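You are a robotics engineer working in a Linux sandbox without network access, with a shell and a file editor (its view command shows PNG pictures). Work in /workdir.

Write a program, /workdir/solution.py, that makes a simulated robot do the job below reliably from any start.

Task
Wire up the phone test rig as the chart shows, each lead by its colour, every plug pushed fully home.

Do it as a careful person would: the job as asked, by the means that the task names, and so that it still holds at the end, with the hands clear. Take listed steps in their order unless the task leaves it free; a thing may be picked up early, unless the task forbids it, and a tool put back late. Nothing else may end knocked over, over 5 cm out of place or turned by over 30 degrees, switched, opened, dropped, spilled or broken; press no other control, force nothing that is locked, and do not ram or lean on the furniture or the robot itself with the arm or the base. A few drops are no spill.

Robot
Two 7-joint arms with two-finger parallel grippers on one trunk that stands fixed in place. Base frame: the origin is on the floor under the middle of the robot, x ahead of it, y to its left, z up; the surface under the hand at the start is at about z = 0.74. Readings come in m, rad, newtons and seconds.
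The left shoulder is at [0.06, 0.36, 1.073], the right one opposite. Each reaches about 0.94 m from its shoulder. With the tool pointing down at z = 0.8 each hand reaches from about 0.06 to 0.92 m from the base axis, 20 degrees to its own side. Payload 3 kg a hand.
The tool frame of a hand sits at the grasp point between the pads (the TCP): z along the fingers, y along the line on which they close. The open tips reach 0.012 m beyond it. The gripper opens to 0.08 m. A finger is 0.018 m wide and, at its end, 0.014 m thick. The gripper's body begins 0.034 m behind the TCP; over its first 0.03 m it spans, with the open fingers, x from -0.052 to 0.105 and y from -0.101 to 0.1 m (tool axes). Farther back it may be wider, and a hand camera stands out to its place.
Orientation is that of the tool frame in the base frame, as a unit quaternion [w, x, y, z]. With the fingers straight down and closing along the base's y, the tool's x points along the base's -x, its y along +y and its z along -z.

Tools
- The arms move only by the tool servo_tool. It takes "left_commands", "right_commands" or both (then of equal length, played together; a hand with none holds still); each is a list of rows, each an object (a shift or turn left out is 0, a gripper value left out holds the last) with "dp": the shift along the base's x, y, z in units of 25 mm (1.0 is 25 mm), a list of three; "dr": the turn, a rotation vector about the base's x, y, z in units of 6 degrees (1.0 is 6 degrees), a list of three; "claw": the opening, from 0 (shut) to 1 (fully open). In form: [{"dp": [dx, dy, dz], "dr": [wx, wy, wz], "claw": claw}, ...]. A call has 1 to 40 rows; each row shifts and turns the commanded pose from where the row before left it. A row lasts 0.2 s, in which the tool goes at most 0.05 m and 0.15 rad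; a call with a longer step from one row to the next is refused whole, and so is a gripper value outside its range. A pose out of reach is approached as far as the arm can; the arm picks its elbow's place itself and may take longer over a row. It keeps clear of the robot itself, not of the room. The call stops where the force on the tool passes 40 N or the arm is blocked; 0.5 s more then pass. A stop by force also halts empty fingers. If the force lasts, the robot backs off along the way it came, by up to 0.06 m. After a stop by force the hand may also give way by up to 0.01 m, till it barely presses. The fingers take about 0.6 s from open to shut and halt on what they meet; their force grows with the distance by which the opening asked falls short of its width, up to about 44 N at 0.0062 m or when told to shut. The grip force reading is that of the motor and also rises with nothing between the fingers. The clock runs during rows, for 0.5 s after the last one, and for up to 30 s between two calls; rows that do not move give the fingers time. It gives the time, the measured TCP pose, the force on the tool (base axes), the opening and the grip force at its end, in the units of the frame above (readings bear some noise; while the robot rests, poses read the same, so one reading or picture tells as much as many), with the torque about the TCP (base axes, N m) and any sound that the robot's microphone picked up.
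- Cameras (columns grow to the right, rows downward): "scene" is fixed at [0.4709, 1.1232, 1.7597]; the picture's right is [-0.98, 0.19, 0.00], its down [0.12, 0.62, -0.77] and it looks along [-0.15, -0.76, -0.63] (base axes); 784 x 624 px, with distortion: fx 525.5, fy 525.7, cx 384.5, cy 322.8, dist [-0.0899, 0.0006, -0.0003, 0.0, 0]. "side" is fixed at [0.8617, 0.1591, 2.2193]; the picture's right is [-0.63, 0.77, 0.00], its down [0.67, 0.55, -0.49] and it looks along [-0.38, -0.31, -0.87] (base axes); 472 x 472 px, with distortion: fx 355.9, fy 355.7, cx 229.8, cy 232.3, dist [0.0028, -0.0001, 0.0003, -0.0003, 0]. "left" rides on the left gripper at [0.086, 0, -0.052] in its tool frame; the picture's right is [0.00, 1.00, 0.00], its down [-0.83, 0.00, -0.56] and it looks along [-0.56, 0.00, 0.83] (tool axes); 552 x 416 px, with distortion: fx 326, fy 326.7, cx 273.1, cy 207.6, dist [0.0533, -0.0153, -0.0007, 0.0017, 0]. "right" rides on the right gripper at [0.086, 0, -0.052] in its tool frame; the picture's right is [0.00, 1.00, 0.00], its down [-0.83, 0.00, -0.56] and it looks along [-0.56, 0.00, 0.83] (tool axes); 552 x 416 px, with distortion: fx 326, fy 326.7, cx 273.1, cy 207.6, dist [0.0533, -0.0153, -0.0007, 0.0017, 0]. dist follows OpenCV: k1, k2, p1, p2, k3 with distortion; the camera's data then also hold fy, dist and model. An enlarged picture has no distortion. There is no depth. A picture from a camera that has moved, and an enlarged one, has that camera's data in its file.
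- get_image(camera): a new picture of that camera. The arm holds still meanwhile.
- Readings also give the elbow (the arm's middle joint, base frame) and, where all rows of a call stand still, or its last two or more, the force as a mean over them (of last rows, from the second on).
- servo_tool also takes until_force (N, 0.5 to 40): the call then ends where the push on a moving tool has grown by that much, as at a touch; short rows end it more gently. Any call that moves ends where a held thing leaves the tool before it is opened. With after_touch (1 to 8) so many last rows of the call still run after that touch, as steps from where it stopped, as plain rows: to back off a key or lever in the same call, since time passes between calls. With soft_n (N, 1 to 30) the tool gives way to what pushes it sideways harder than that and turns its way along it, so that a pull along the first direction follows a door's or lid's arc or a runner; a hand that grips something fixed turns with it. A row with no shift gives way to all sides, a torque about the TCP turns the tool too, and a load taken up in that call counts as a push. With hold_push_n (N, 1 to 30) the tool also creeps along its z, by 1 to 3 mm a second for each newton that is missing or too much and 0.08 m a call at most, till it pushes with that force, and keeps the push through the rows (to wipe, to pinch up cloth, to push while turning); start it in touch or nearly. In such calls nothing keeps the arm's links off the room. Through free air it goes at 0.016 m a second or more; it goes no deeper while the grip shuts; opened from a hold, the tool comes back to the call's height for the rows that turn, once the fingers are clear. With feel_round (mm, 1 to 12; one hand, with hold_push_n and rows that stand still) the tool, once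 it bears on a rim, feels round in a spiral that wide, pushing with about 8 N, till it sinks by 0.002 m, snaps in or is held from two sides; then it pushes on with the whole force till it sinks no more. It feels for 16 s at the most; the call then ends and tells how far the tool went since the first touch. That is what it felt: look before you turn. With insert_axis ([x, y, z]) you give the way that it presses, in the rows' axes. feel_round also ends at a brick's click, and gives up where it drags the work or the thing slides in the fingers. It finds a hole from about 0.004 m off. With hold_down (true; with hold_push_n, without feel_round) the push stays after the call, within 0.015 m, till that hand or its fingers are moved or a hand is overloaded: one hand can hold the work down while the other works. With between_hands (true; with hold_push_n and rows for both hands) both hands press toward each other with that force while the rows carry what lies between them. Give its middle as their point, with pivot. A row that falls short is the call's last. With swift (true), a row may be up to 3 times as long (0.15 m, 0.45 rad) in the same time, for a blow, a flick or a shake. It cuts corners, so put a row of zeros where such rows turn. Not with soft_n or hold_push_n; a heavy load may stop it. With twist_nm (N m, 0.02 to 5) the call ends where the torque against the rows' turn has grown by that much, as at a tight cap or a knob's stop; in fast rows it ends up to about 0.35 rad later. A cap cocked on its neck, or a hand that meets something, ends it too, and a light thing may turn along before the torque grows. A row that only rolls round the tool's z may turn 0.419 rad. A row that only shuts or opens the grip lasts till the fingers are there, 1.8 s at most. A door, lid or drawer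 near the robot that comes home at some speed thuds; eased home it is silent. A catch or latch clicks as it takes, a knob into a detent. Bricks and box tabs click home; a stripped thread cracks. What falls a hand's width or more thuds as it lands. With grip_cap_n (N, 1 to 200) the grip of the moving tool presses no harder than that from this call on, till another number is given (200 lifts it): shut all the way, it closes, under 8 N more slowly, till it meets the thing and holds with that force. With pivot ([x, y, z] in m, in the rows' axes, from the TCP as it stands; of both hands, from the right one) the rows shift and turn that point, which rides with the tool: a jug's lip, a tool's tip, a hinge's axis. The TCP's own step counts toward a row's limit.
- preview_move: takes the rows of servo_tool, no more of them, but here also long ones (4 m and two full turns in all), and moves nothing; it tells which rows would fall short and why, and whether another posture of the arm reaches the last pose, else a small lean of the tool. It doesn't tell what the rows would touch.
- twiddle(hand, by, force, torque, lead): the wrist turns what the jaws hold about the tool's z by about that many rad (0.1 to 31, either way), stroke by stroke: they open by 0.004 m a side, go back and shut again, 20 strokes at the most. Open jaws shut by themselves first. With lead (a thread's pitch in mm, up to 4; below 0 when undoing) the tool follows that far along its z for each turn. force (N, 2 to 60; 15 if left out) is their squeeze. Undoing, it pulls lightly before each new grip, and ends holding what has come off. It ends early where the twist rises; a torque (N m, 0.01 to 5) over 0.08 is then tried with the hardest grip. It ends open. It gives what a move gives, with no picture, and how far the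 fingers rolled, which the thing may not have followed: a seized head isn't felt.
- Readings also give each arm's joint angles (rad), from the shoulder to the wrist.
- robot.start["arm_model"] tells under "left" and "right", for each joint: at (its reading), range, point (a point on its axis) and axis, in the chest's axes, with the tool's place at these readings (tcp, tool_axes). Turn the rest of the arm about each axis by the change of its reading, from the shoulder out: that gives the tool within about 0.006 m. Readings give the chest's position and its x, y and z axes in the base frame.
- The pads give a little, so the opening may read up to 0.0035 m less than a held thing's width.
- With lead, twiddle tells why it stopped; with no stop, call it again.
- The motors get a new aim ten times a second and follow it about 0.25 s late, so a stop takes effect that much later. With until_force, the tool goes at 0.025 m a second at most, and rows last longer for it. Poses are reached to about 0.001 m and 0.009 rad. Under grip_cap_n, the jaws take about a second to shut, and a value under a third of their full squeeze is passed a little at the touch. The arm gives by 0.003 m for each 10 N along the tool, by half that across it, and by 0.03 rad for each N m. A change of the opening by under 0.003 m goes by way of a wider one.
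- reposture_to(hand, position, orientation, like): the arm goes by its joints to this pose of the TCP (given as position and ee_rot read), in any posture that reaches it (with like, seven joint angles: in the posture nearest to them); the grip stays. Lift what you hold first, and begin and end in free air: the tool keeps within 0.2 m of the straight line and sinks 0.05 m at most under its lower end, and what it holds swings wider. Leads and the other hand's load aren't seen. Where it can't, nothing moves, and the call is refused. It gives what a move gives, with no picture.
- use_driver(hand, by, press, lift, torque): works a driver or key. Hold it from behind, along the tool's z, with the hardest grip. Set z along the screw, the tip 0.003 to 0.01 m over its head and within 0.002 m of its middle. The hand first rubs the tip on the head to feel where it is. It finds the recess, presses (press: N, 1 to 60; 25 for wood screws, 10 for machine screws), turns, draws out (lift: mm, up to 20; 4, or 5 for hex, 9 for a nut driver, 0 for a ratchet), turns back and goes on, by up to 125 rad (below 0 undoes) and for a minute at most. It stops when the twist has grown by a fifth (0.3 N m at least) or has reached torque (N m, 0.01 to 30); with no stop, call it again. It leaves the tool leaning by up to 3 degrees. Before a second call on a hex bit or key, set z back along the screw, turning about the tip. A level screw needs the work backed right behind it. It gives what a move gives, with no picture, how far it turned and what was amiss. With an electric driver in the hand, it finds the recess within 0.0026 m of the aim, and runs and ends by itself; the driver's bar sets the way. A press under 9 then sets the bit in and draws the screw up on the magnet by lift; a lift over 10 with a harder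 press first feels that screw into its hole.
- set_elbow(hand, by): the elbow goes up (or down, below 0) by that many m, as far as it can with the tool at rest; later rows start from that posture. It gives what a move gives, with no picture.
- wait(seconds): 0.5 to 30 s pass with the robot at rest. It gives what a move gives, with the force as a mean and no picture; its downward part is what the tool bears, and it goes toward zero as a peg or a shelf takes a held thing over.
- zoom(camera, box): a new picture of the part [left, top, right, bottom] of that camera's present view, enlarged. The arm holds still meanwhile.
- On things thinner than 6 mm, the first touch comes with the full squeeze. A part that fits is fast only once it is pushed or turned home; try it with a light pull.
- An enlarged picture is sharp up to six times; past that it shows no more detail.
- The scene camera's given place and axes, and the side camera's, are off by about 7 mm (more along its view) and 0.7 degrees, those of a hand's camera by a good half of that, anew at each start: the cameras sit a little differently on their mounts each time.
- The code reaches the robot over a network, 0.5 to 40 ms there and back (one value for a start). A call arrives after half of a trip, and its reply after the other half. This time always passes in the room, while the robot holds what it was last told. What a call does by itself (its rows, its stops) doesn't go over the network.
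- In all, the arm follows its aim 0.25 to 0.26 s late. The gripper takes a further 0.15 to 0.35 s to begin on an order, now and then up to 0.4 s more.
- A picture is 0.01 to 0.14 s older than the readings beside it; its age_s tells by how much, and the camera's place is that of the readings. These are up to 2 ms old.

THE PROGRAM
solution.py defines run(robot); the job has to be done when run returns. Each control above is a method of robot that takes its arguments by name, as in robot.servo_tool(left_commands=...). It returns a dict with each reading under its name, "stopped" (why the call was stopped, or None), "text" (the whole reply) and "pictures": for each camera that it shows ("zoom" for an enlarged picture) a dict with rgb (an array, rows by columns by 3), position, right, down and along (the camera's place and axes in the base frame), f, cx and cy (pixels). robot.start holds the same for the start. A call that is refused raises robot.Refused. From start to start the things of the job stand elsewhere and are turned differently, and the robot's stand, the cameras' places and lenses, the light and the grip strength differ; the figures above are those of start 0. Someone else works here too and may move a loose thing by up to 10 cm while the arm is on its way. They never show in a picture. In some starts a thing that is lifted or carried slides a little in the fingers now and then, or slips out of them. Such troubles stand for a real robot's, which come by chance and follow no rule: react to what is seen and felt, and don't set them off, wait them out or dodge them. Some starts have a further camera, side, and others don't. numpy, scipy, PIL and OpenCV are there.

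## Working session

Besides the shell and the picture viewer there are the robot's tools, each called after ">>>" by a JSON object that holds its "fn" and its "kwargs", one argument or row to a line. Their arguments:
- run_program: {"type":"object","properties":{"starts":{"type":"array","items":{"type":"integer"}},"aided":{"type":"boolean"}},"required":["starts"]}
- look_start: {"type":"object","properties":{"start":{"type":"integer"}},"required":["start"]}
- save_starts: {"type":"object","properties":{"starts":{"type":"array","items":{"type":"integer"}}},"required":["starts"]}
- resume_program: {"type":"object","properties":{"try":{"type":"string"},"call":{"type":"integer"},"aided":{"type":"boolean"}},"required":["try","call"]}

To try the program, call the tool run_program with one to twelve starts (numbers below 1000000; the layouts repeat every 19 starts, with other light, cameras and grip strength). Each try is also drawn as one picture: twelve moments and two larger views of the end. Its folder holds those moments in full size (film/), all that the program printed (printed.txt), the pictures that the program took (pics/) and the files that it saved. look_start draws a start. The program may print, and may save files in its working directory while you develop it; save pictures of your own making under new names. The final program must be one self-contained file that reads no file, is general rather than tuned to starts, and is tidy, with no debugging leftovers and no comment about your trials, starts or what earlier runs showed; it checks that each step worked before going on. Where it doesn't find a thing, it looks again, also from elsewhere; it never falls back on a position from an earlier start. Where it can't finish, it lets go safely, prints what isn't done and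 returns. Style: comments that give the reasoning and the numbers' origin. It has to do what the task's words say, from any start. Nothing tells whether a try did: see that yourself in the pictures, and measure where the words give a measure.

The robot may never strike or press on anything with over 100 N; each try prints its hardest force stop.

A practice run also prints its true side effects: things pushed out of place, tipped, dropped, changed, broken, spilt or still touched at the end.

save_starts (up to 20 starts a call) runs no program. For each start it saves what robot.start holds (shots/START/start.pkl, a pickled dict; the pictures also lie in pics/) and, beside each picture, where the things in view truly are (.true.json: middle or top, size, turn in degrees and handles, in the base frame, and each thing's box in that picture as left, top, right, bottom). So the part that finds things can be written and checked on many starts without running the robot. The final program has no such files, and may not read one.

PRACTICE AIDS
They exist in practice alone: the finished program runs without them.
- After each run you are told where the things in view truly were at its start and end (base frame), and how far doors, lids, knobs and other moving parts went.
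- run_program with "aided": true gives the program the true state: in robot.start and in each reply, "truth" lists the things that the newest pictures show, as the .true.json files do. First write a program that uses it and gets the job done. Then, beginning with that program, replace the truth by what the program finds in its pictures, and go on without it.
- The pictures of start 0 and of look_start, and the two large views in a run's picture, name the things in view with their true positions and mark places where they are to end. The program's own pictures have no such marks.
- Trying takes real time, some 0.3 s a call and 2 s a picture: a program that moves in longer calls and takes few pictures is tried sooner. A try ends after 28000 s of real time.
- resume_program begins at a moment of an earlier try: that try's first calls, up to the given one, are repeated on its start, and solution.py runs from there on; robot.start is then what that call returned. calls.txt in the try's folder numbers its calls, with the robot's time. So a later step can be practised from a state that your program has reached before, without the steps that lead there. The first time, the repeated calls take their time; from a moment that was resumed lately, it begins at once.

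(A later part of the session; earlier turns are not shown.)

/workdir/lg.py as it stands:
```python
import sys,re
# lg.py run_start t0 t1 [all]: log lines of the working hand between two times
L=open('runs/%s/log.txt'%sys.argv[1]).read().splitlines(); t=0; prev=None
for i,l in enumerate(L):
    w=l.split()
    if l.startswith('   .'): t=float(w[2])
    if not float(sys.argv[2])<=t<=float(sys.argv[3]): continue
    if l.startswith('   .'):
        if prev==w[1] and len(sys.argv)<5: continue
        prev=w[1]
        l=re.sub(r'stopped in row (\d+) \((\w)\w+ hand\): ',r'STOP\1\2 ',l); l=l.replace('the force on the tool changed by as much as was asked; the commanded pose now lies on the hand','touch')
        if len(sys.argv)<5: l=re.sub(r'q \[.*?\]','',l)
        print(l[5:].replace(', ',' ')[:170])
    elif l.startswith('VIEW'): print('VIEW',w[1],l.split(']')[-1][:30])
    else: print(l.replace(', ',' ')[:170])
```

>>> {"fn": "run_program", "kwargs": {
  "starts": [88,107,75,76,77,78,79,80,81,82,83,84]
}}

```text
start 88: the program ran to its end; ended at 4877 s after 2480 calls; force stops 3, the hardest at 87 N; side effects: none; picture: runs/028_start88/film.png
truly, at the start (base frame, m): black test lead middle [0.371, 0.337, 0.742]; black plug middle [0.475, 0.406, 0.745], turned -66.0 degrees; black plug middle [0.492, 0.368, 0.745], turned -66.0 degrees; red test lead middle [0.349, 0.234, 0.742]; red plug middle [0.447, 0.31, 0.745], turned -62.0 degrees; red plug middle [0.467, 0.273, 0.745], turned -62.0 degrees; yellow test lead middle [0.366, 0.171, 0.742]; yellow plug middle [0.478, 0.225, 0.745], turned -74.0 degrees; yellow plug middle [0.49, 0.184, 0.745], turned -74.0 degrees; green test lead middle [0.407, 0.072, 0.744]; green plug middle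 [0.524, 0.119, 0.745], turned -78.0 degrees; green plug middle [0.53, 0.077, 0.746], turned -74.0 degrees; blue test lead middle [0.373, 0.073, 0.747]; blue plug middle [0.491, 0.045, 0.746], turned 81.0 degrees; blue plug middle [0.475, 0.012, 0.746], turned 59.0 degrees; pink test lead middle [0.435, 0.024, 0.743]
truly, at the end (base frame, m): black test lead middle [0.518, 0.265, 0.765]; black plug middle [0.603, 0.135, 0.776], turned -90.0 degrees; black plug middle [0.603, 0.394, 0.776], turned -90.0 degrees; red test lead middle [0.487, 0.325, 0.76]; red plug middle [0.603, 0.283, 0.776], turned -90.0 degrees; red plug middle [0.603, 0.356, 0.776], turned -90.0 degrees; yellow test lead middle [0.486, 0.17, 0.757]; yellow plug middle [0.603, 0.245, 0.776], turned -90.0 degrees; yellow plug middle [0.603, 0.097, 0.776], turned -90.0 degrees; green test lead middle [0.509, 0.083, 0.761]; green plug middle [0.603, 0.207, 0.776], turned -90.0 degrees; green plug middle [0.603, 0.059, 0.776], turned -90.0 degrees; blue test lead middle [0.51, -0.033, 0.768]; blue plug middle [0.601, -0.123, 0.776], turned -90.0 degrees; blue plug middle [0.601, 0.021, 0.776], turned -90.0 degrees; pink test lead middle [0.491, -0.074, 0.757]
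Not done: the purple lead is not plugged into PROGRAMMER USB

start 107: the program ran to its end; ended at 2170 s after 1073 calls; force stops 0; side effects: none; picture: runs/028_start107/film.png
truly, at the start (base frame, m): black test lead middle [0.371, 0.337, 0.742]; black plug middle [0.475, 0.406, 0.745], turned -66.0 degrees; black plug middle [0.492, 0.368, 0.745], turned -66.0 degrees; red test lead middle [0.349, 0.234, 0.742]; red plug middle [0.447, 0.31, 0.745], turned -62.0 degrees; red plug middle [0.467, 0.273, 0.745], turned -62.0 degrees; yellow test lead middle [0.366, 0.171, 0.742]; yellow plug middle [0.478, 0.225, 0.745], turned -74.0 degrees; yellow plug middle [0.49, 0.184, 0.745], turned -74.0 degrees; green test lead middle [0.407, 0.072, 0.744]; green plug middle [0.524, 0.119, 0.745], turned -78.0 degrees; green plug middle [0.53, 0.077, 0.746], turned -74.0 degrees; blue test lead middle [0.373, 0.073, 0.747]; blue plug middle [0.491, 0.045, 0.746], turned 81.0 degrees; blue plug middle [0.475, 0.012, 0.746], turned 59.0 degrees; pink test lead middle [0.435, 0.024, 0.743]
truly, at the end (base frame, m): black test lead middle [0.513, 0.266, 0.765]; black plug middle [0.603, 0.135, 0.776], turned -90.0 degrees; black plug middle [0.603, 0.394, 0.776], turned -89.0 degrees; red test lead middle [0.483, 0.309, 0.756]; red plug middle [0.603, 0.356, 0.776], turned -90.0 degrees; red plug middle [0.603, 0.283, 0.776], turned -90.0 degrees; yellow test lead middle [0.486, 0.168, 0.759]; yellow plug middle [0.602, 0.245, 0.776], turned -90.0 degrees; yellow plug middle [0.603, 0.097, 0.776], turned -90.0 degrees; green test lead middle [0.517, 0.08, 0.775]; green plug middle [0.603, 0.207, 0.776], turned -90.0 degrees; green plug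 middle [0.603, 0.059, 0.776], turned -90.0 degrees; blue test lead middle [0.521, -0.041, 0.783]; blue plug middle [0.601, -0.123, 0.776], turned 90.0 degrees; blue plug middle [0.601, 0.021, 0.776], turned -90.0 degrees; pink test lead middle [0.498, -0.067, 0.764]
All 18 plugs are home as the chart shows.

start 75: the program ran to its end; ended at 1648 s after 773 calls; force stops 0; side effects: none; picture: runs/028_start75/film.png
truly, at the start (base frame, m): black test lead middle [0.561, 0.245, 0.742]; black plug middle [0.675, 0.297, 0.745], turned -75.0 degrees; black plug middle [0.685, 0.256, 0.745], turned -75.0 degrees; red test lead middle [0.528, 0.12, 0.742]; red plug middle [0.643, 0.166, 0.745], turned -78.0 degrees; red plug middle [0.652, 0.125, 0.745], turned -78.0 degrees; yellow test lead middle [0.479, 0.053, 0.743]; yellow plug middle [0.614, 0.068, 0.745], turned -94.0 degrees; yellow plug middle [0.586, 0.005, 0.746], turned -93.0 degrees; green test lead middle [0.585, 0.021, 0.742]; green plug middle [0.7, 0.066, 0.745], turned -81.0 degrees; green plug middle [0.71, 0.026, 0.745], turned -77.0 degrees; blue test lead middle [0.585, -0.087, 0.742]; blue plug middle [0.704, -0.058, 0.746], turned -86.0 degrees; blue plug middle [0.707, -0.1, 0.746], turned -86.0 degrees; pink test lead middle [0.54, -0.2, 0.742]
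truly, at the end (base frame, m): black test lead middle [0.659, 0.117, 0.765]; black plug middle [0.752, -0.015, 0.776], turned -90.0 degrees; black plug middle [0.753, 0.244, 0.776], turned -89.0 degrees; red test lead middle [0.644, 0.13, 0.758]; red plug middle [0.753, 0.206, 0.776], turned -90.0 degrees; red plug middle [0.753, 0.133, 0.776], turned -90.0 degrees; yellow test lead middle [0.636, 0.018, 0.758]; yellow plug middle [0.753, 0.095, 0.776], turned -90.0 degrees; yellow plug middle [0.752, -0.053, 0.776], turned -90.0 degrees; green test lead middle [0.636, -0.016, 0.759]; green plug middle [0.752, 0.057, 0.776], turned -90.0 degrees; green plug middle [0.752, -0.091, 0.776], turned -90.0 degrees; blue test lead middle [0.646, -0.198, 0.758]; blue plug middle [0.751, -0.273, 0.776], turned -90.0 degrees; blue plug middle [0.751, -0.129, 0.776], turned -90.0 degrees; pink test lead middle [0.635, -0.237, 0.759]
All 18 plugs are home as the chart shows.

start 76: the program ran to its end; ended at 2379 s after 1156 calls; force stops 0; side effects: none; picture: runs/028_start76/film.png
truly, at the start (base frame, m): black test lead middle [0.514, 0.303, 0.743]; black plug middle [0.621, 0.37, 0.745], turned -66.0 degrees; black plug middle [0.633, 0.329, 0.745], turned -66.0 degrees; red test lead middle [0.504, 0.247, 0.744]; red plug middle [0.621, 0.289, 0.745], turned -79.0 degrees; red plug middle [0.629, 0.248, 0.745], turned -81.0 degrees; yellow test lead middle [0.53, 0.177, 0.743]; yellow plug middle [0.653, 0.183, 0.745], turned -101.0 degrees; yellow plug middle [0.651, 0.155, 0.746], turned -89.0 degrees; green test lead middle [0.538, 0.156, 0.745]; green plug middle [0.649, 0.099, 0.745], turned -124.0 degrees; green plug middle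 [0.623, 0.067, 0.745], turned -123.0 degrees; blue test lead middle [0.51, -0.008, 0.742]; blue plug middle [0.633, -0.019, 0.746], turned -105.0 degrees; blue plug middle [0.622, -0.059, 0.746], turned -105.0 degrees; pink test lead middle [0.526, -0.152, 0.742]
truly, at the end (base frame, m): black test lead middle [0.614, 0.217, 0.762]; black plug middle [0.702, 0.085, 0.776], turned -91.0 degrees; black plug middle [0.703, 0.344, 0.776], turned -90.0 degrees; red test lead middle [0.586, 0.261, 0.762]; red plug middle [0.703, 0.306, 0.776], turned -90.0 degrees; red plug middle [0.703, 0.233, 0.776], turned -90.0 degrees; yellow test lead middle [0.587, 0.11, 0.757]; yellow plug middle [0.702, 0.195, 0.776], turned -90.0 degrees; yellow plug middle [0.702, 0.047, 0.776], turned -90.0 degrees; green test lead middle [0.586, 0.092, 0.758]; green plug middle [0.702, 0.157, 0.776], turned -91.0 degrees; green plug middle [0.702, 0.009, 0.776], turned -90.0 degrees; blue test lead middle [0.587, -0.111, 0.761]; blue plug middle [0.701, -0.029, 0.776], turned -90.0 degrees; blue plug middle [0.701, -0.173, 0.776], turned -90.0 degrees; pink test lead middle [0.585, -0.139, 0.757]
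All 18 plugs are home as the chart shows.

start 77: the program ran to its end; ended at 1898 s after 949 calls; force stops 0; side effects: none; picture: runs/028_start77/film.png
truly, at the start (base frame, m): black test lead middle [0.568, 0.457, 0.742]; black plug middle [0.686, 0.497, 0.745], turned -81.0 degrees; black plug middle [0.693, 0.455, 0.745], turned -81.0 degrees; red test lead middle [0.501, 0.352, 0.742]; red plug middle [0.623, 0.375, 0.745], turned -89.0 degrees; red plug middle [0.624, 0.333, 0.745], turned -89.0 degrees; yellow test lead middle [0.553, 0.225, 0.743]; yellow plug middle [0.657, 0.295, 0.745], turned -67.0 degrees; yellow plug middle [0.676, 0.25, 0.745], turned -68.0 degrees; green test lead middle [0.545, 0.258, 0.745]; green plug middle [0.643, 0.181, 0.746], turned 56.0 degrees; green plug middle [0.614, 0.164, 0.745], turned 30.0 degrees; blue test lead middle [0.542, 0.005, 0.743]; blue plug middle [0.642, 0.075, 0.746], turned -64.0 degrees; blue plug middle [0.661, 0.038, 0.746], turned -64.0 degrees; pink test lead middle [0.552, -0.041, 0.743]
truly, at the end (base frame, m): black test lead middle [0.66, 0.318, 0.763]; black plug middle [0.753, 0.185, 0.776], turned -90.0 degrees; black plug middle [0.753, 0.444, 0.776], turned -90.0 degrees; red test lead middle [0.643, 0.33, 0.757]; red plug middle [0.753, 0.406, 0.776], turned -90.0 degrees; red plug middle [0.753, 0.333, 0.776], turned -90.0 degrees; yellow test lead middle [0.635, 0.22, 0.764]; yellow plug middle [0.753, 0.295, 0.776], turned -90.0 degrees; yellow plug middle [0.753, 0.147, 0.776], turned -90.0 degrees; green test lead middle [0.646, 0.184, 0.766]; green plug middle [0.752, 0.109, 0.776], turned -90.0 degrees; green plug middle [0.753, 0.257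, 0.776], turned -90.0 degrees; blue test lead middle [0.644, 0.0, 0.76]; blue plug middle [0.751, -0.073, 0.776], turned -90.0 degrees; blue plug middle [0.751, 0.071, 0.776], turned -90.0 degrees; pink test lead middle [0.636, -0.035, 0.757]
All 18 plugs are home as the chart shows.

start 78: the program ran to its end; ended at 2816 s after 1369 calls; force stops 0; side effects: none; picture: runs/028_start78/film.png
truly, at the start (base frame, m): black test lead middle [0.451, 0.348, 0.742]; black plug middle [0.571, 0.314, 0.745], turned -116.0 degrees; black plug middle [0.552, 0.276, 0.745], turned -116.0 degrees; red test lead middle [0.492, 0.264, 0.742]; red plug middle [0.609, 0.224, 0.745], turned -119.0 degrees; red plug middle [0.589, 0.187, 0.745], turned -119.0 degrees; yellow test lead middle [0.547, 0.089, 0.742]; yellow plug middle [0.666, 0.126, 0.745], turned -83.0 degrees; yellow plug middle [0.672, 0.085, 0.745], turned -83.0 degrees; green test lead middle [0.481, -0.049, 0.745]; green plug middle [0.576, 0.035, 0.746], turned -57.0 degrees; green plug middle [0.594, -0.004, 0.746], turned -57.0 degrees; blue test lead middle [0.54, -0.056, 0.743]; blue plug middle [0.663, -0.057, 0.746], turned -100.0 degrees; blue plug middle [0.656, -0.098, 0.746], turned -99.0 degrees; pink test lead middle [0.485, -0.162, 0.742]
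truly, at the end (base frame, m): black test lead middle [0.612, 0.148, 0.763]; black plug middle [0.703, 0.035, 0.776], turned -90.0 degrees; black plug middle [0.703, 0.294, 0.776], turned -90.0 degrees; red test lead middle [0.582, 0.22, 0.757]; red plug middle [0.703, 0.256, 0.776], turned -90.0 degrees; red plug middle [0.703, 0.183, 0.776], turned -90.0 degrees; yellow test lead middle [0.59, 0.085, 0.756]; yellow plug middle [0.703, 0.145, 0.776], turned -90.0 degrees; yellow plug middle [0.702, -0.003, 0.776], turned -91.0 degrees; green test lead middle [0.611, 0.049, 0.766]; green plug middle [0.702, -0.041, 0.776], turned -91.0 degrees; green plug middle [0.702, 0.107, 0.776], turned -90.0 degrees; blue test lead middle [0.598, -0.128, 0.761]; blue plug middle [0.701, -0.223, 0.776], turned -90.0 degrees; blue plug middle [0.701, -0.079, 0.776], turned -90.0 degrees; pink test lead middle [0.589, -0.197, 0.758]
All 18 plugs are home as the chart shows.

start 79: the program ran to its end; ended at 2207 s after 1111 calls; force stops 0; side effects: none; picture: runs/028_start79/film.png
truly, at the start (base frame, m): black test lead middle [0.344, 0.182, 0.742]; black plug middle [0.466, 0.202, 0.745], turned -90.0 degrees; black plug middle [0.466, 0.16, 0.745], turned -90.0 degrees; red test lead middle [0.484, 0.297, 0.742]; red plug middle [0.602, 0.256, 0.745], turned -119.0 degrees; red plug middle [0.581, 0.219, 0.745], turned -119.0 degrees; yellow test lead middle [0.431, 0.078, 0.742]; yellow plug middle [0.547, 0.127, 0.745], turned -76.0 degrees; yellow plug middle [0.554, 0.086, 0.745], turned -77.0 degrees; green test lead middle [0.42, 0.01, 0.742]; green plug middle [0.54, 0.038, 0.745], turned -86.0 degrees; green plug middle [0.545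, -0.004, 0.745], turned -91.0 degrees; blue test lead middle [0.502, -0.13, 0.746]; blue plug middle [0.607, -0.068, 0.746], turned -72.0 degrees; blue plug middle [0.62, -0.108, 0.746], turned -72.0 degrees; pink test lead middle [0.414, -0.115, 0.742]
truly, at the end (base frame, m): black test lead middle [0.552, 0.164, 0.763]; black plug middle [0.653, 0.294, 0.776], turned -89.0 degrees; black plug middle [0.652, 0.035, 0.776], turned -89.0 degrees; red test lead middle [0.532, 0.224, 0.758]; red plug middle [0.653, 0.256, 0.776], turned -90.0 degrees; red plug middle [0.653, 0.183, 0.776], turned -90.0 degrees; yellow test lead middle [0.536, 0.069, 0.757]; yellow plug middle [0.652, 0.145, 0.776], turned -90.0 degrees; yellow plug middle [0.653, -0.003, 0.776], turned -90.0 degrees; green test lead middle [0.539, 0.047, 0.761]; green plug middle [0.652, 0.107, 0.776], turned -90.0 degrees; green plug middle [0.652, -0.041, 0.776], turned -90.0 degrees; blue test lead middle [0.538, -0.164, 0.76]; blue plug middle [0.651, -0.079, 0.776], turned -90.0 degrees; blue plug middle [0.651, -0.223, 0.776], turned -90.0 degrees; pink test lead middle [0.547, -0.191, 0.761]
All 18 plugs are home as the chart shows.

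start 80: the program ran to its end; ended at 1934 s after 926 calls; force stops 0; side effects: none; picture: runs/028_start80/film.png
truly, at the start (base frame, m): black test lead middle [0.334, 0.281, 0.742]; black plug middle [0.455, 0.251, 0.745], turned -114.0 degrees; black plug middle [0.438, 0.213, 0.745], turned -114.0 degrees; red test lead middle [0.435, 0.181, 0.742]; red plug middle [0.561, 0.175, 0.745], turned -108.0 degrees; red plug middle [0.548, 0.135, 0.745], turned -108.0 degrees; yellow test lead middle [0.292, -0.074, 0.741]; yellow plug middle [0.414, -0.045, 0.745], turned -87.0 degrees; yellow plug middle [0.416, -0.087, 0.745], turned -87.0 degrees; green test lead middle [0.449, 0.059, 0.742]; green plug middle [0.571, 0.085, 0.745], turned -88.0 degrees; green plug middle [0.573, 0.043, 0.745], turned -88.0 degrees; blue test lead middle [0.402, -0.157, 0.742]; blue plug middle [0.52, -0.129, 0.746], turned -83.0 degrees; blue plug middle [0.525, -0.17, 0.746], turned -84.0 degrees; pink test lead middle [0.41, -0.224, 0.742]
truly, at the end (base frame, m): black test lead middle [0.501, 0.115, 0.762]; black plug middle [0.603, 0.244, 0.776], turned -90.0 degrees; black plug middle [0.602, -0.015, 0.776], turned -91.0 degrees; red test lead middle [0.482, 0.163, 0.757]; red plug middle [0.603, 0.206, 0.776], turned -90.0 degrees; red plug middle [0.602, 0.133, 0.776], turned -90.0 degrees; yellow test lead middle [0.485, 0.021, 0.759]; yellow plug middle [0.602, 0.095, 0.776], turned -90.0 degrees; yellow plug middle [0.602, -0.053, 0.776], turned -91.0 degrees; green test lead middle [0.493, -0.038, 0.758]; green plug middle [0.603, 0.057, 0.776], turned -90.0 degrees; green plug middle [0.602, -0.091, 0.776], turned -91.0 degrees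; blue test lead middle [0.486, -0.204, 0.759]; blue plug middle [0.601, -0.129, 0.776], turned -90.0 degrees; blue plug middle [0.601, -0.273, 0.776], turned -90.0 degrees; pink test lead middle [0.485, -0.239, 0.758]
All 18 plugs are home as the chart shows.

start 81: the program ran to its end; ended at 2045 s after 954 calls; force stops 0; side effects: none; picture: runs/028_start81/film.png
truly, at the start (base frame, m): black test lead middle [0.433, 0.444, 0.742]; black plug middle [0.557, 0.455, 0.745], turned -94.0 degrees; black plug middle [0.553, 0.413, 0.745], turned -94.0 degrees; red test lead middle [0.416, 0.334, 0.742]; red plug middle [0.539, 0.322, 0.745], turned -105.0 degrees; red plug middle [0.528, 0.282, 0.745], turned -105.0 degrees; yellow test lead middle [0.49, 0.218, 0.742]; yellow plug middle [0.607, 0.259, 0.745], turned -81.0 degrees; yellow plug middle [0.614, 0.217, 0.745], turned -81.0 degrees; green test lead middle [0.448, 0.142, 0.742]; green plug middle [0.57, 0.165, 0.745], turned -89.0 degrees; green plug middle [0.57, 0.123, 0.745], turned -89.0 degrees; blue test lead middle [0.478, 0.013, 0.745]; blue plug middle [0.592, 0.033, 0.746], turned -99.0 degrees; blue plug middle [0.604, -0.009, 0.746], turned -93.0 degrees; pink test lead middle [0.472, -0.022, 0.744]
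truly, at the end (base frame, m): black test lead middle [0.563, 0.266, 0.762]; black plug middle [0.653, 0.135, 0.776], turned -90.0 degrees; black plug middle [0.653, 0.394, 0.776], turned -90.0 degrees; red test lead middle [0.533, 0.307, 0.756]; red plug middle [0.653, 0.356, 0.776], turned -90.0 degrees; red plug middle [0.653, 0.283, 0.776], turned -90.0 degrees; yellow test lead middle [0.535, 0.173, 0.76]; yellow plug middle [0.653, 0.245, 0.776], turned -90.0 degrees; yellow plug middle [0.652, 0.097, 0.776], turned -90.0 degrees; green test lead middle [0.536, 0.134, 0.757]; green plug middle [0.653, 0.207, 0.776], turned -90.0 degrees; green plug middle [0.652, 0.059, 0.776], turned -91.0 degrees; blue test lead middle [0.538, -0.07, 0.76]; blue plug middle [0.651, 0.021, 0.776], turned -90.0 degrees; blue plug middle [0.651, -0.123, 0.776], turned -90.0 degrees; pink test lead middle [0.536, -0.083, 0.759]
All 18 plugs are home as the chart shows.

start 82: the program ran to its end; ended at 1704 s after 809 calls; force stops 0; side effects: none; picture: runs/028_start82/film.png
truly, at the start (base frame, m): black test lead middle [0.418, 0.422, 0.742]; black plug middle [0.531, 0.372, 0.745], turned -123.0 degrees; black plug middle [0.508, 0.337, 0.745], turned -123.0 degrees; red test lead middle [0.426, 0.285, 0.742]; red plug middle [0.549, 0.27, 0.745], turned -107.0 degrees; red plug middle [0.537, 0.23, 0.745], turned -107.0 degrees; yellow test lead middle [0.496, 0.251, 0.747]; yellow plug middle [0.62, 0.253, 0.746], turned -102.0 degrees; yellow plug middle [0.611, 0.212, 0.745], turned -102.0 degrees; green test lead middle [0.479, 0.147, 0.742]; green plug middle [0.603, 0.157, 0.745], turned -95.0 degrees; green plug middle [0.599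, 0.115, 0.745], turned -95.0 degrees; blue test lead middle [0.455, -0.066, 0.743]; blue plug middle [0.569, -0.015, 0.746], turned -71.0 degrees; blue plug middle [0.577, -0.061, 0.746], turned -82.0 degrees; pink test lead middle [0.456, -0.103, 0.743]
truly, at the end (base frame, m): black test lead middle [0.552, 0.215, 0.763]; black plug middle [0.653, 0.344, 0.776], turned -89.0 degrees; black plug middle [0.652, 0.085, 0.776], turned -90.0 degrees; red test lead middle [0.532, 0.267, 0.758]; red plug middle [0.653, 0.306, 0.776], turned -90.0 degrees; red plug middle [0.653, 0.233, 0.776], turned -90.0 degrees; yellow test lead middle [0.545, 0.106, 0.77]; yellow plug middle [0.652, 0.047, 0.776], turned -90.0 degrees; yellow plug middle [0.653, 0.195, 0.776], turned -90.0 degrees; green test lead middle [0.538, 0.093, 0.762]; green plug middle [0.652, 0.157, 0.776], turned -90.0 degrees; green plug middle [0.652, 0.009, 0.776], turned -90.0 degrees; blue test lead middle [0.537, -0.115, 0.762]; blue plug middle [0.651, -0.029, 0.776], turned -90.0 degrees; blue plug middle [0.651, -0.173, 0.776], turned -90.0 degrees; pink test lead middle [0.535, -0.14, 0.76]
All 18 plugs are home as the chart shows.

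start 83: the program ran to its end; ended at 2341 s after 1151 calls; force stops 0; side effects: none; picture: runs/028_start83/film.png
truly, at the start (base frame, m): black test lead middle [0.445, 0.458, 0.742]; black plug middle [0.569, 0.453, 0.745], turned -102.0 degrees; black plug middle [0.56, 0.412, 0.745], turned -102.0 degrees; red test lead middle [0.368, 0.283, 0.742]; red plug middle [0.491, 0.304, 0.745], turned -90.0 degrees; red plug middle [0.491, 0.262, 0.745], turned -90.0 degrees; yellow test lead middle [0.498, 0.286, 0.744]; yellow plug middle [0.615, 0.326, 0.745], turned -81.0 degrees; yellow plug middle [0.622, 0.285, 0.745], turned -81.0 degrees; green test lead middle [0.472, 0.171, 0.742]; green plug middle [0.587, 0.217, 0.745], turned -78.0 degrees; green plug middle [0.596, 0.176, 0.745], turned -78.0 degrees; blue test lead middle [0.5, 0.076, 0.742]; blue plug middle [0.622, 0.098, 0.746], turned -90.0 degrees; blue plug middle [0.621, 0.056, 0.746], turned -90.0 degrees; pink test lead middle [0.424, -0.023, 0.743]
truly, at the end (base frame, m): black test lead middle [0.553, 0.311, 0.761]; black plug middle [0.652, 0.444, 0.776], turned -90.0 degrees; black plug middle [0.652, 0.185, 0.776], turned -90.0 degrees; red test lead middle [0.548, 0.395, 0.757]; red plug middle [0.653, 0.333, 0.776], turned -90.0 degrees; red plug middle [0.652, 0.406, 0.776], turned -90.0 degrees; yellow test lead middle [0.551, 0.23, 0.76]; yellow plug middle [0.652, 0.147, 0.776], turned -90.0 degrees; yellow plug middle [0.652, 0.295, 0.776], turned -90.0 degrees; green test lead middle [0.536, 0.185, 0.757]; green plug middle [0.652, 0.257, 0.776], turned -90.0 degrees; green plug middle [0.653, 0.109, 0.776], turned -90.0 degrees; blue test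 lead middle [0.535, 0.001, 0.758]; blue plug middle [0.651, 0.071, 0.776], turned -90.0 degrees; blue plug middle [0.651, -0.073, 0.776], turned -90.0 degrees; pink test lead middle [0.535, -0.039, 0.759]
All 18 plugs are home as the chart shows.

start 84: the program ran to its end; ended at 2423 s after 1137 calls; force stops 0; side effects: none; picture: runs/028_start84/film.png
truly, at the start (base frame, m): black test lead middle [0.359, 0.308, 0.742]; black plug middle [0.448, 0.394, 0.745], turned -55.0 degrees; black plug middle [0.472, 0.36, 0.745], turned -55.0 degrees; red test lead middle [0.464, 0.34, 0.746]; red plug middle [0.585, 0.329, 0.745], turned -102.0 degrees; red plug middle [0.577, 0.288, 0.745], turned -102.0 degrees; yellow test lead middle [0.439, 0.189, 0.742]; yellow plug middle [0.558, 0.226, 0.745], turned -83.0 degrees; yellow plug middle [0.563, 0.184, 0.745], turned -83.0 degrees; green test lead middle [0.493, 0.069, 0.742]; green plug middle [0.607, 0.12, 0.745], turned -76.0 degrees; green plug middle [0.617, 0.079, 0.745], turned -76.0 degrees; blue test lead middle [0.426, -0.017, 0.742]; blue plug middle [0.534, 0.041, 0.746], turned -72.0 degrees; blue plug middle [0.547, 0.001, 0.746], turned -72.0 degrees; pink test lead middle [0.423, -0.118, 0.743]
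truly, at the end (base frame, m): black test lead middle [0.553, 0.264, 0.763]; black plug middle [0.653, 0.394, 0.776], turned -90.0 degrees; black plug middle [0.653, 0.135, 0.776], turned -90.0 degrees; red test lead middle [0.533, 0.319, 0.758]; red plug middle [0.653, 0.356, 0.776], turned -90.0 degrees; red plug middle [0.653, 0.283, 0.776], turned -90.0 degrees; yellow test lead middle [0.536, 0.171, 0.757]; yellow plug middle [0.653, 0.245, 0.776], turned -90.0 degrees; yellow plug middle [0.653, 0.097, 0.776], turned -90.0 degrees; green test lead middle [0.589, 0.161, 0.78]; green plug middle [0.652, 0.207, 0.776], turned -90.0 degrees; green plug middle [0.653, 0.059, 0.776], turned -90.0 degrees; blue test lead middle [0.546, -0.049, 0.76]; blue plug middle [0.651, -0.123, 0.776], turned -90.0 degrees; blue plug middle [0.651, 0.021, 0.776], turned -90.0 degrees; pink test lead middle [0.536, -0.095, 0.757]
All 18 plugs are home as the chart shows.
```

```bash
cd /workdir; python3 summ.py 028 88 | cut -c1-900; for s in 107 75 76 77 78 79 80 81 82 83 84; do python3 summ.py 028 $s | cut -c1-420; done
```

```text
## 028_start88 Not done: the purple lead is not plugged into PROGRAMMER USB E119
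  white@163: g0.0 OK | g7.4H P3 <shake off> | g0.3 OK
  pink@515: g1.7 OK | g22.6 P3 40N | g21.4 P4 <shake off> | g18.3 P4 <shake off> | g1.2 OK
  blue@818: g10.8H P5 | g40.3H P19 <blue cable cannot be reached>
  red@895: g30.1H P3 | g1.2 OK | g11.1 P1 | g2.1 OK <shake off>
  green@1104: g45.8H P10 | g38.1H P17 <green cable cannot be reached>
  blue@1263: g45.4H P10 | g27.4H P19
  green@1382: g90.9H P9 | g65.5H P30 <green cable cannot be reached>
  blue@1477: g22.6H P37 <blue cable cannot be reached>
  green@1511: g66.5H P27 <shake off> | g55.1H P30 pop! <stop held thing left tool; command> E
  CHECK FIXTURE USB white -0.08 [-9.5, 4.3, -2.3]
  CHECK PROGRAMMER USB purple 0.61 [-0.2, -3.8, 12.6]
  redo@1684: ~FIXTURE_USB <closed 0.0000 m at FIXTURE USB> ~PROGRAMMER_USB <closed 0.0000 m at PROGRAMMER USB>
  purple@1717: g- P12 pop! <stop force tool changed by as much> E
  CHECK PROGRAMMER 12V orange 0.71 [-0.3, -1.7, 4.9]
  redo@1799: ~PROGRAMMER_12V pop! OK
  purple@1831: unseen P26 <purple cable cannot be reached>
  white@1870: g6.2 P47 <white cable cannot be reached>
  green@1891: g3.7H OK | g6.2H P64 <green cable cannot be reached>
  blue@1973: g29.8 P16 | g3.0 OK | g9.7 P19 <blue cable cannot be reached>
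  purple@2106: unseen P21 <stop force tool changed by as much> | unseen P10 40N <stop force tool passed its limit a>
  white@2229: g- P7 | g0.0 OK
  green@2349: g4.6H | g3.2H q0.13 OK
  blue@2460: g6.5H <stop held thing left tool; command> | g10.1H P7 <shake off> | g7.7 OK
  purple@2653: <purple was not there a closer look> | unseen P33 <stop force tool changed by as much> |
  lift@2753: ~HUB_2 pop! OK E
  CHECK HUB 1 white 0.17 [1.5, -0.7, -8.3]
  redo@2843: ~HUB_1 pop! q0.19 OK <shake off>
  purple@2906: unseen P31 <purple cable cannot be reached> | unseen P32 <purple cable cannot be reached> | unseen P32 <purple cable cannot be reached> E
  press@3039: ~HUB_12V ok ~HUB_12V ok ~HUB_12V ok E
## 028_start107 All 18 plugs are home as the chart shows. E30
  white@168: g0.0 OK | g2.6 <landed 0.008 m too high> | g9.1H P4 <shake off> | g0.7 OK
  red@488: g0.0 no(-2.1) OK | g3.4H OK
  pink@597: g1.6 OK | <pink was not there a closer look> | unseen P4 | g1.7 OK
  blue@754: g16.1H P6 | g28.2H P44 <blue cable cannot be reached>
  green@929: g3.9H <stop force tool changed by as much> | g4.5H P17 <green cable cannot be reached>
  blue@1080: g26.2H P49 <blue cable cannot be reached>
  blue@1214: g34.3H P13 | g4.7 OK | g3.1H <stop force tool changed by as much> <shake off> | g0.8 P31 <blue cable cannot be reached> | g0.9 OK E
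  press@1528: ~HUB_12V ok E
## 028_start75 All 18 plugs are home as the chart shows. E5
  pink@731: g10.4H P4 | g1.4 OK | g0.0 OK
  press@989: ~HUB_12V ok E
## 028_start76 All 18 plugs are home as the chart shows. E6
  green@190: g1.4 OK | g8.2H P5 <shake off> <shake off> | g1.5 OK
  pink@374: g0.3 no(-2.2) OK | g1.4 OK
  red@693: g12.3H P5 | g1.2 OK | g- P7 <stop force tool changed by as much> <shake off> | g15.5H P5 <stop force tool changed by as much> | g17.0H P8 <stop force tool changed by as much> | g16.2H P7 <stop force tool changed by as much>
  blue@990: g2.0 OK | g16.8H P4 | g0.0 OK
  orange@1233: g4.0 <stop force tool changed by as much> | g1.7 P3 | g0.0 OK | g0.3 OK
  red@1420: g16.4H P6 <stop force tool changed by as much> | g15.2H P8 <stop force tool changed by as much> |
  lift@1505: ~METER_A pop! OK
  red@1594: g14.9 P2 | g1.6 OK
  press@1713: ~HUB_12V ok E
## 028_start77 All 18 plugs are home as the chart shows. E2
  yellow@746: g6.4 P6 | g0.2 OK | g13.6 P2 <missed yellow cable> | g8.2H P4 | g1.1 OK
  green@982: g0.6 OK | g4.7 <landed 0.010 m too high> | g8.1 P3 | g62.7 P3 | g1.2 OK
  press@1229: ~HUB_12V ok E
## 028_start78 All 18 plugs are home as the chart shows. E7
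  green@565: g40.5H P18 <green cable cannot be reached>
  pink@677: g4.4 OK | g13.5H P8 <landed 0.007 m too high> | g13.6H P12 | g0.6 OK
  green@948: g25.2H P15 | g3.4 OK | g- P5 <stop force tool changed by as much> | g- P5 <stop force tool changed by as much> | g- P19 <stop force tool changed by as much> | g- P8 <stop force tool changed by as much> | g- P6 <stop force tool changed by as much> | g- P6 <stop force tool changed by as much> |
  lift@1381: ~FIXTURE_TEST pop! OK
  green@1473: g11.2H P5 <stop force tool changed by as much> <shake off> <shake off> <shake off> <shake off> | g11.9H P5 <stop force tool changed by as much> <shake off> | g20.2H P5 <stop force tool changed by as much> | unseen P10 <stop force tool changed by as much> <shake off> <shake off> <shake off> <shake off> | unseen P22 <stop force tool changed by as much> <shake off> | g11.9H OK E
  CHECK PROGRAMMER UART blue 0.55 [-1.8, 2.3, -8.0]
  redo@2131: ~PROGRAMMER_UART pop! OK
  press@2163: ~HUB_12V ok E
## 028_start79 All 18 plugs are home as the chart shows. E8
  orange@48: <refused> <refused> g0.3 OK | g2.9H OK
  green@572: g2.0 OK | g14.1 P3 <shake off> | g21.6 P4 <shake off> | g16.6 P4 <shake off> | g25.1 P4
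  pink@1010: g26.8H P14 <pink cable cannot be reached>
  purple@1025: g3.8 thud! <stop held thing left tool; command> | g16.7H P21 <purple cable cannot be reached>
  pink@1123: g26.8H P7 | g52.2H P13 | g0.0 OK | g0.2 OK
  purple@1322: g15.3H P20 | g0.1 OK | g25.5 P7 | g0.0 OK E
  CHECK HUB 1 white 0.46 [-2.7, 2.7, -5.7]
  redo@1524: ~HUB_1 pop! OK
  press@1558: ~HUB_12V ok E
## 028_start80 All 18 plugs are home as the chart shows. E31
  black@170: g2.6H OK <shake off> | g3.5H OK
  green@491: g1.3 OK | g16.6H P4 <shake off> | g21.1 P4 | g0.0 OK
  blue@919: g1.1 OK | g14.5H P3 | g2.2 OK
  pink@1072: g4.0 OK | g5.5 P11 <shake off> | g3.1H OK E
  press@1276: ~HUB_12V ok E
## 028_start81 All 18 plugs are home as the chart shows. E6
  yellow@454: g11.7H P15 <yellow cable cannot be reached>
  pink@770: g2.7 OK | g11.2H P6 <shake off> | g1.6 OK
  yellow@942: g13.5H P16 | g11.3H P20 | g32.3H P8 | g3.4 <shake off> | g4.0H | g9.2H no(-3.3) no(-1.7) OK | g4.0H q0.17 OK
  CHECK FIXTURE USB white 0.73 [-0.2, -0.5, 4.0]
  press@1395: ~HUB_12V ok E
## 028_start82 All 18 plugs are home as the chart shows. E7
  green@170: g1.9 OK | g1.3 no(-1.5) OK
  blue@716: g2.2 OK | g22.3H P15 <blue cable cannot be reached>
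  orange@780: g0.0 OK | g16.2H P5 | g1.4 OK
  blue@913: g- P17 <shake off> | g0.2 q0.19 OK
  press@1070: ~HUB_12V ok E
## 028_start83 All 18 plugs are home as the chart shows. E8
  yellow@360: g1.2 no(-0.4) OK | g0.0 OK
  red@479: g0.6 OK | unseen P2 <shake off> | g1.7 q-0.07 q-0.11 <red could not be made out in> | g0.2 OK
  black@719: g2.4 OK <shake off> | g21.5 P15 <black cable cannot be reached>
  pink@800: g0.7 OK | g7.5 P5 | g6.6H OK
  blue@934: g11.6 P3 | g0.8 OK | g0.1 OK
  white@1077: g21.8H P18 <white cable cannot be reached>
  black@1096: g21.5 P15 | g19.5 P12 | g1.6 <shake off>
  white@1288: g22.0H P18 <white cable cannot be reached>
  black@1306: g17.6 P5 <shake off> | g1.5 OK
  white@1473: g22.4H P20 <missed white cable> | g18.1H P7 | g1.9 OK | g2.7 OK
  press@1691: ~HUB_12V ok E
## 028_start84 All 18 plugs are home as the chart shows. E20
  red@48: g0.4 OK | g2.7H no(-0.7) OK <shake off>
  green@303: g5.6 P4 | g0.7 OK | g10.3 P3 <shake off> | g13.9H P5 | g5.1H no(-0.7) no(-0.3) no(-0.5) no(-0.1) no(-2.2) no(-2.1) <green did not snap into METER V> | g0.1 P15 <stop force tool changed by as much> <shake off>
  black@760: g0.0 OK <shake off> | g3.8H <closed 0.0000 m black> | g14.4 P3 | g1.4 OK
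  blue@1067: g0.2 OK | g39.8H P2 | g2.3 OK
  white@1213: g0.1 OK | g23.3 P5 <shake off> | g16.5H P5 <shake off> | g0.8 OK
  green@1650: g13.1H P18 | g2.4 OK
  press@1765: ~HUB_12V ok E
```

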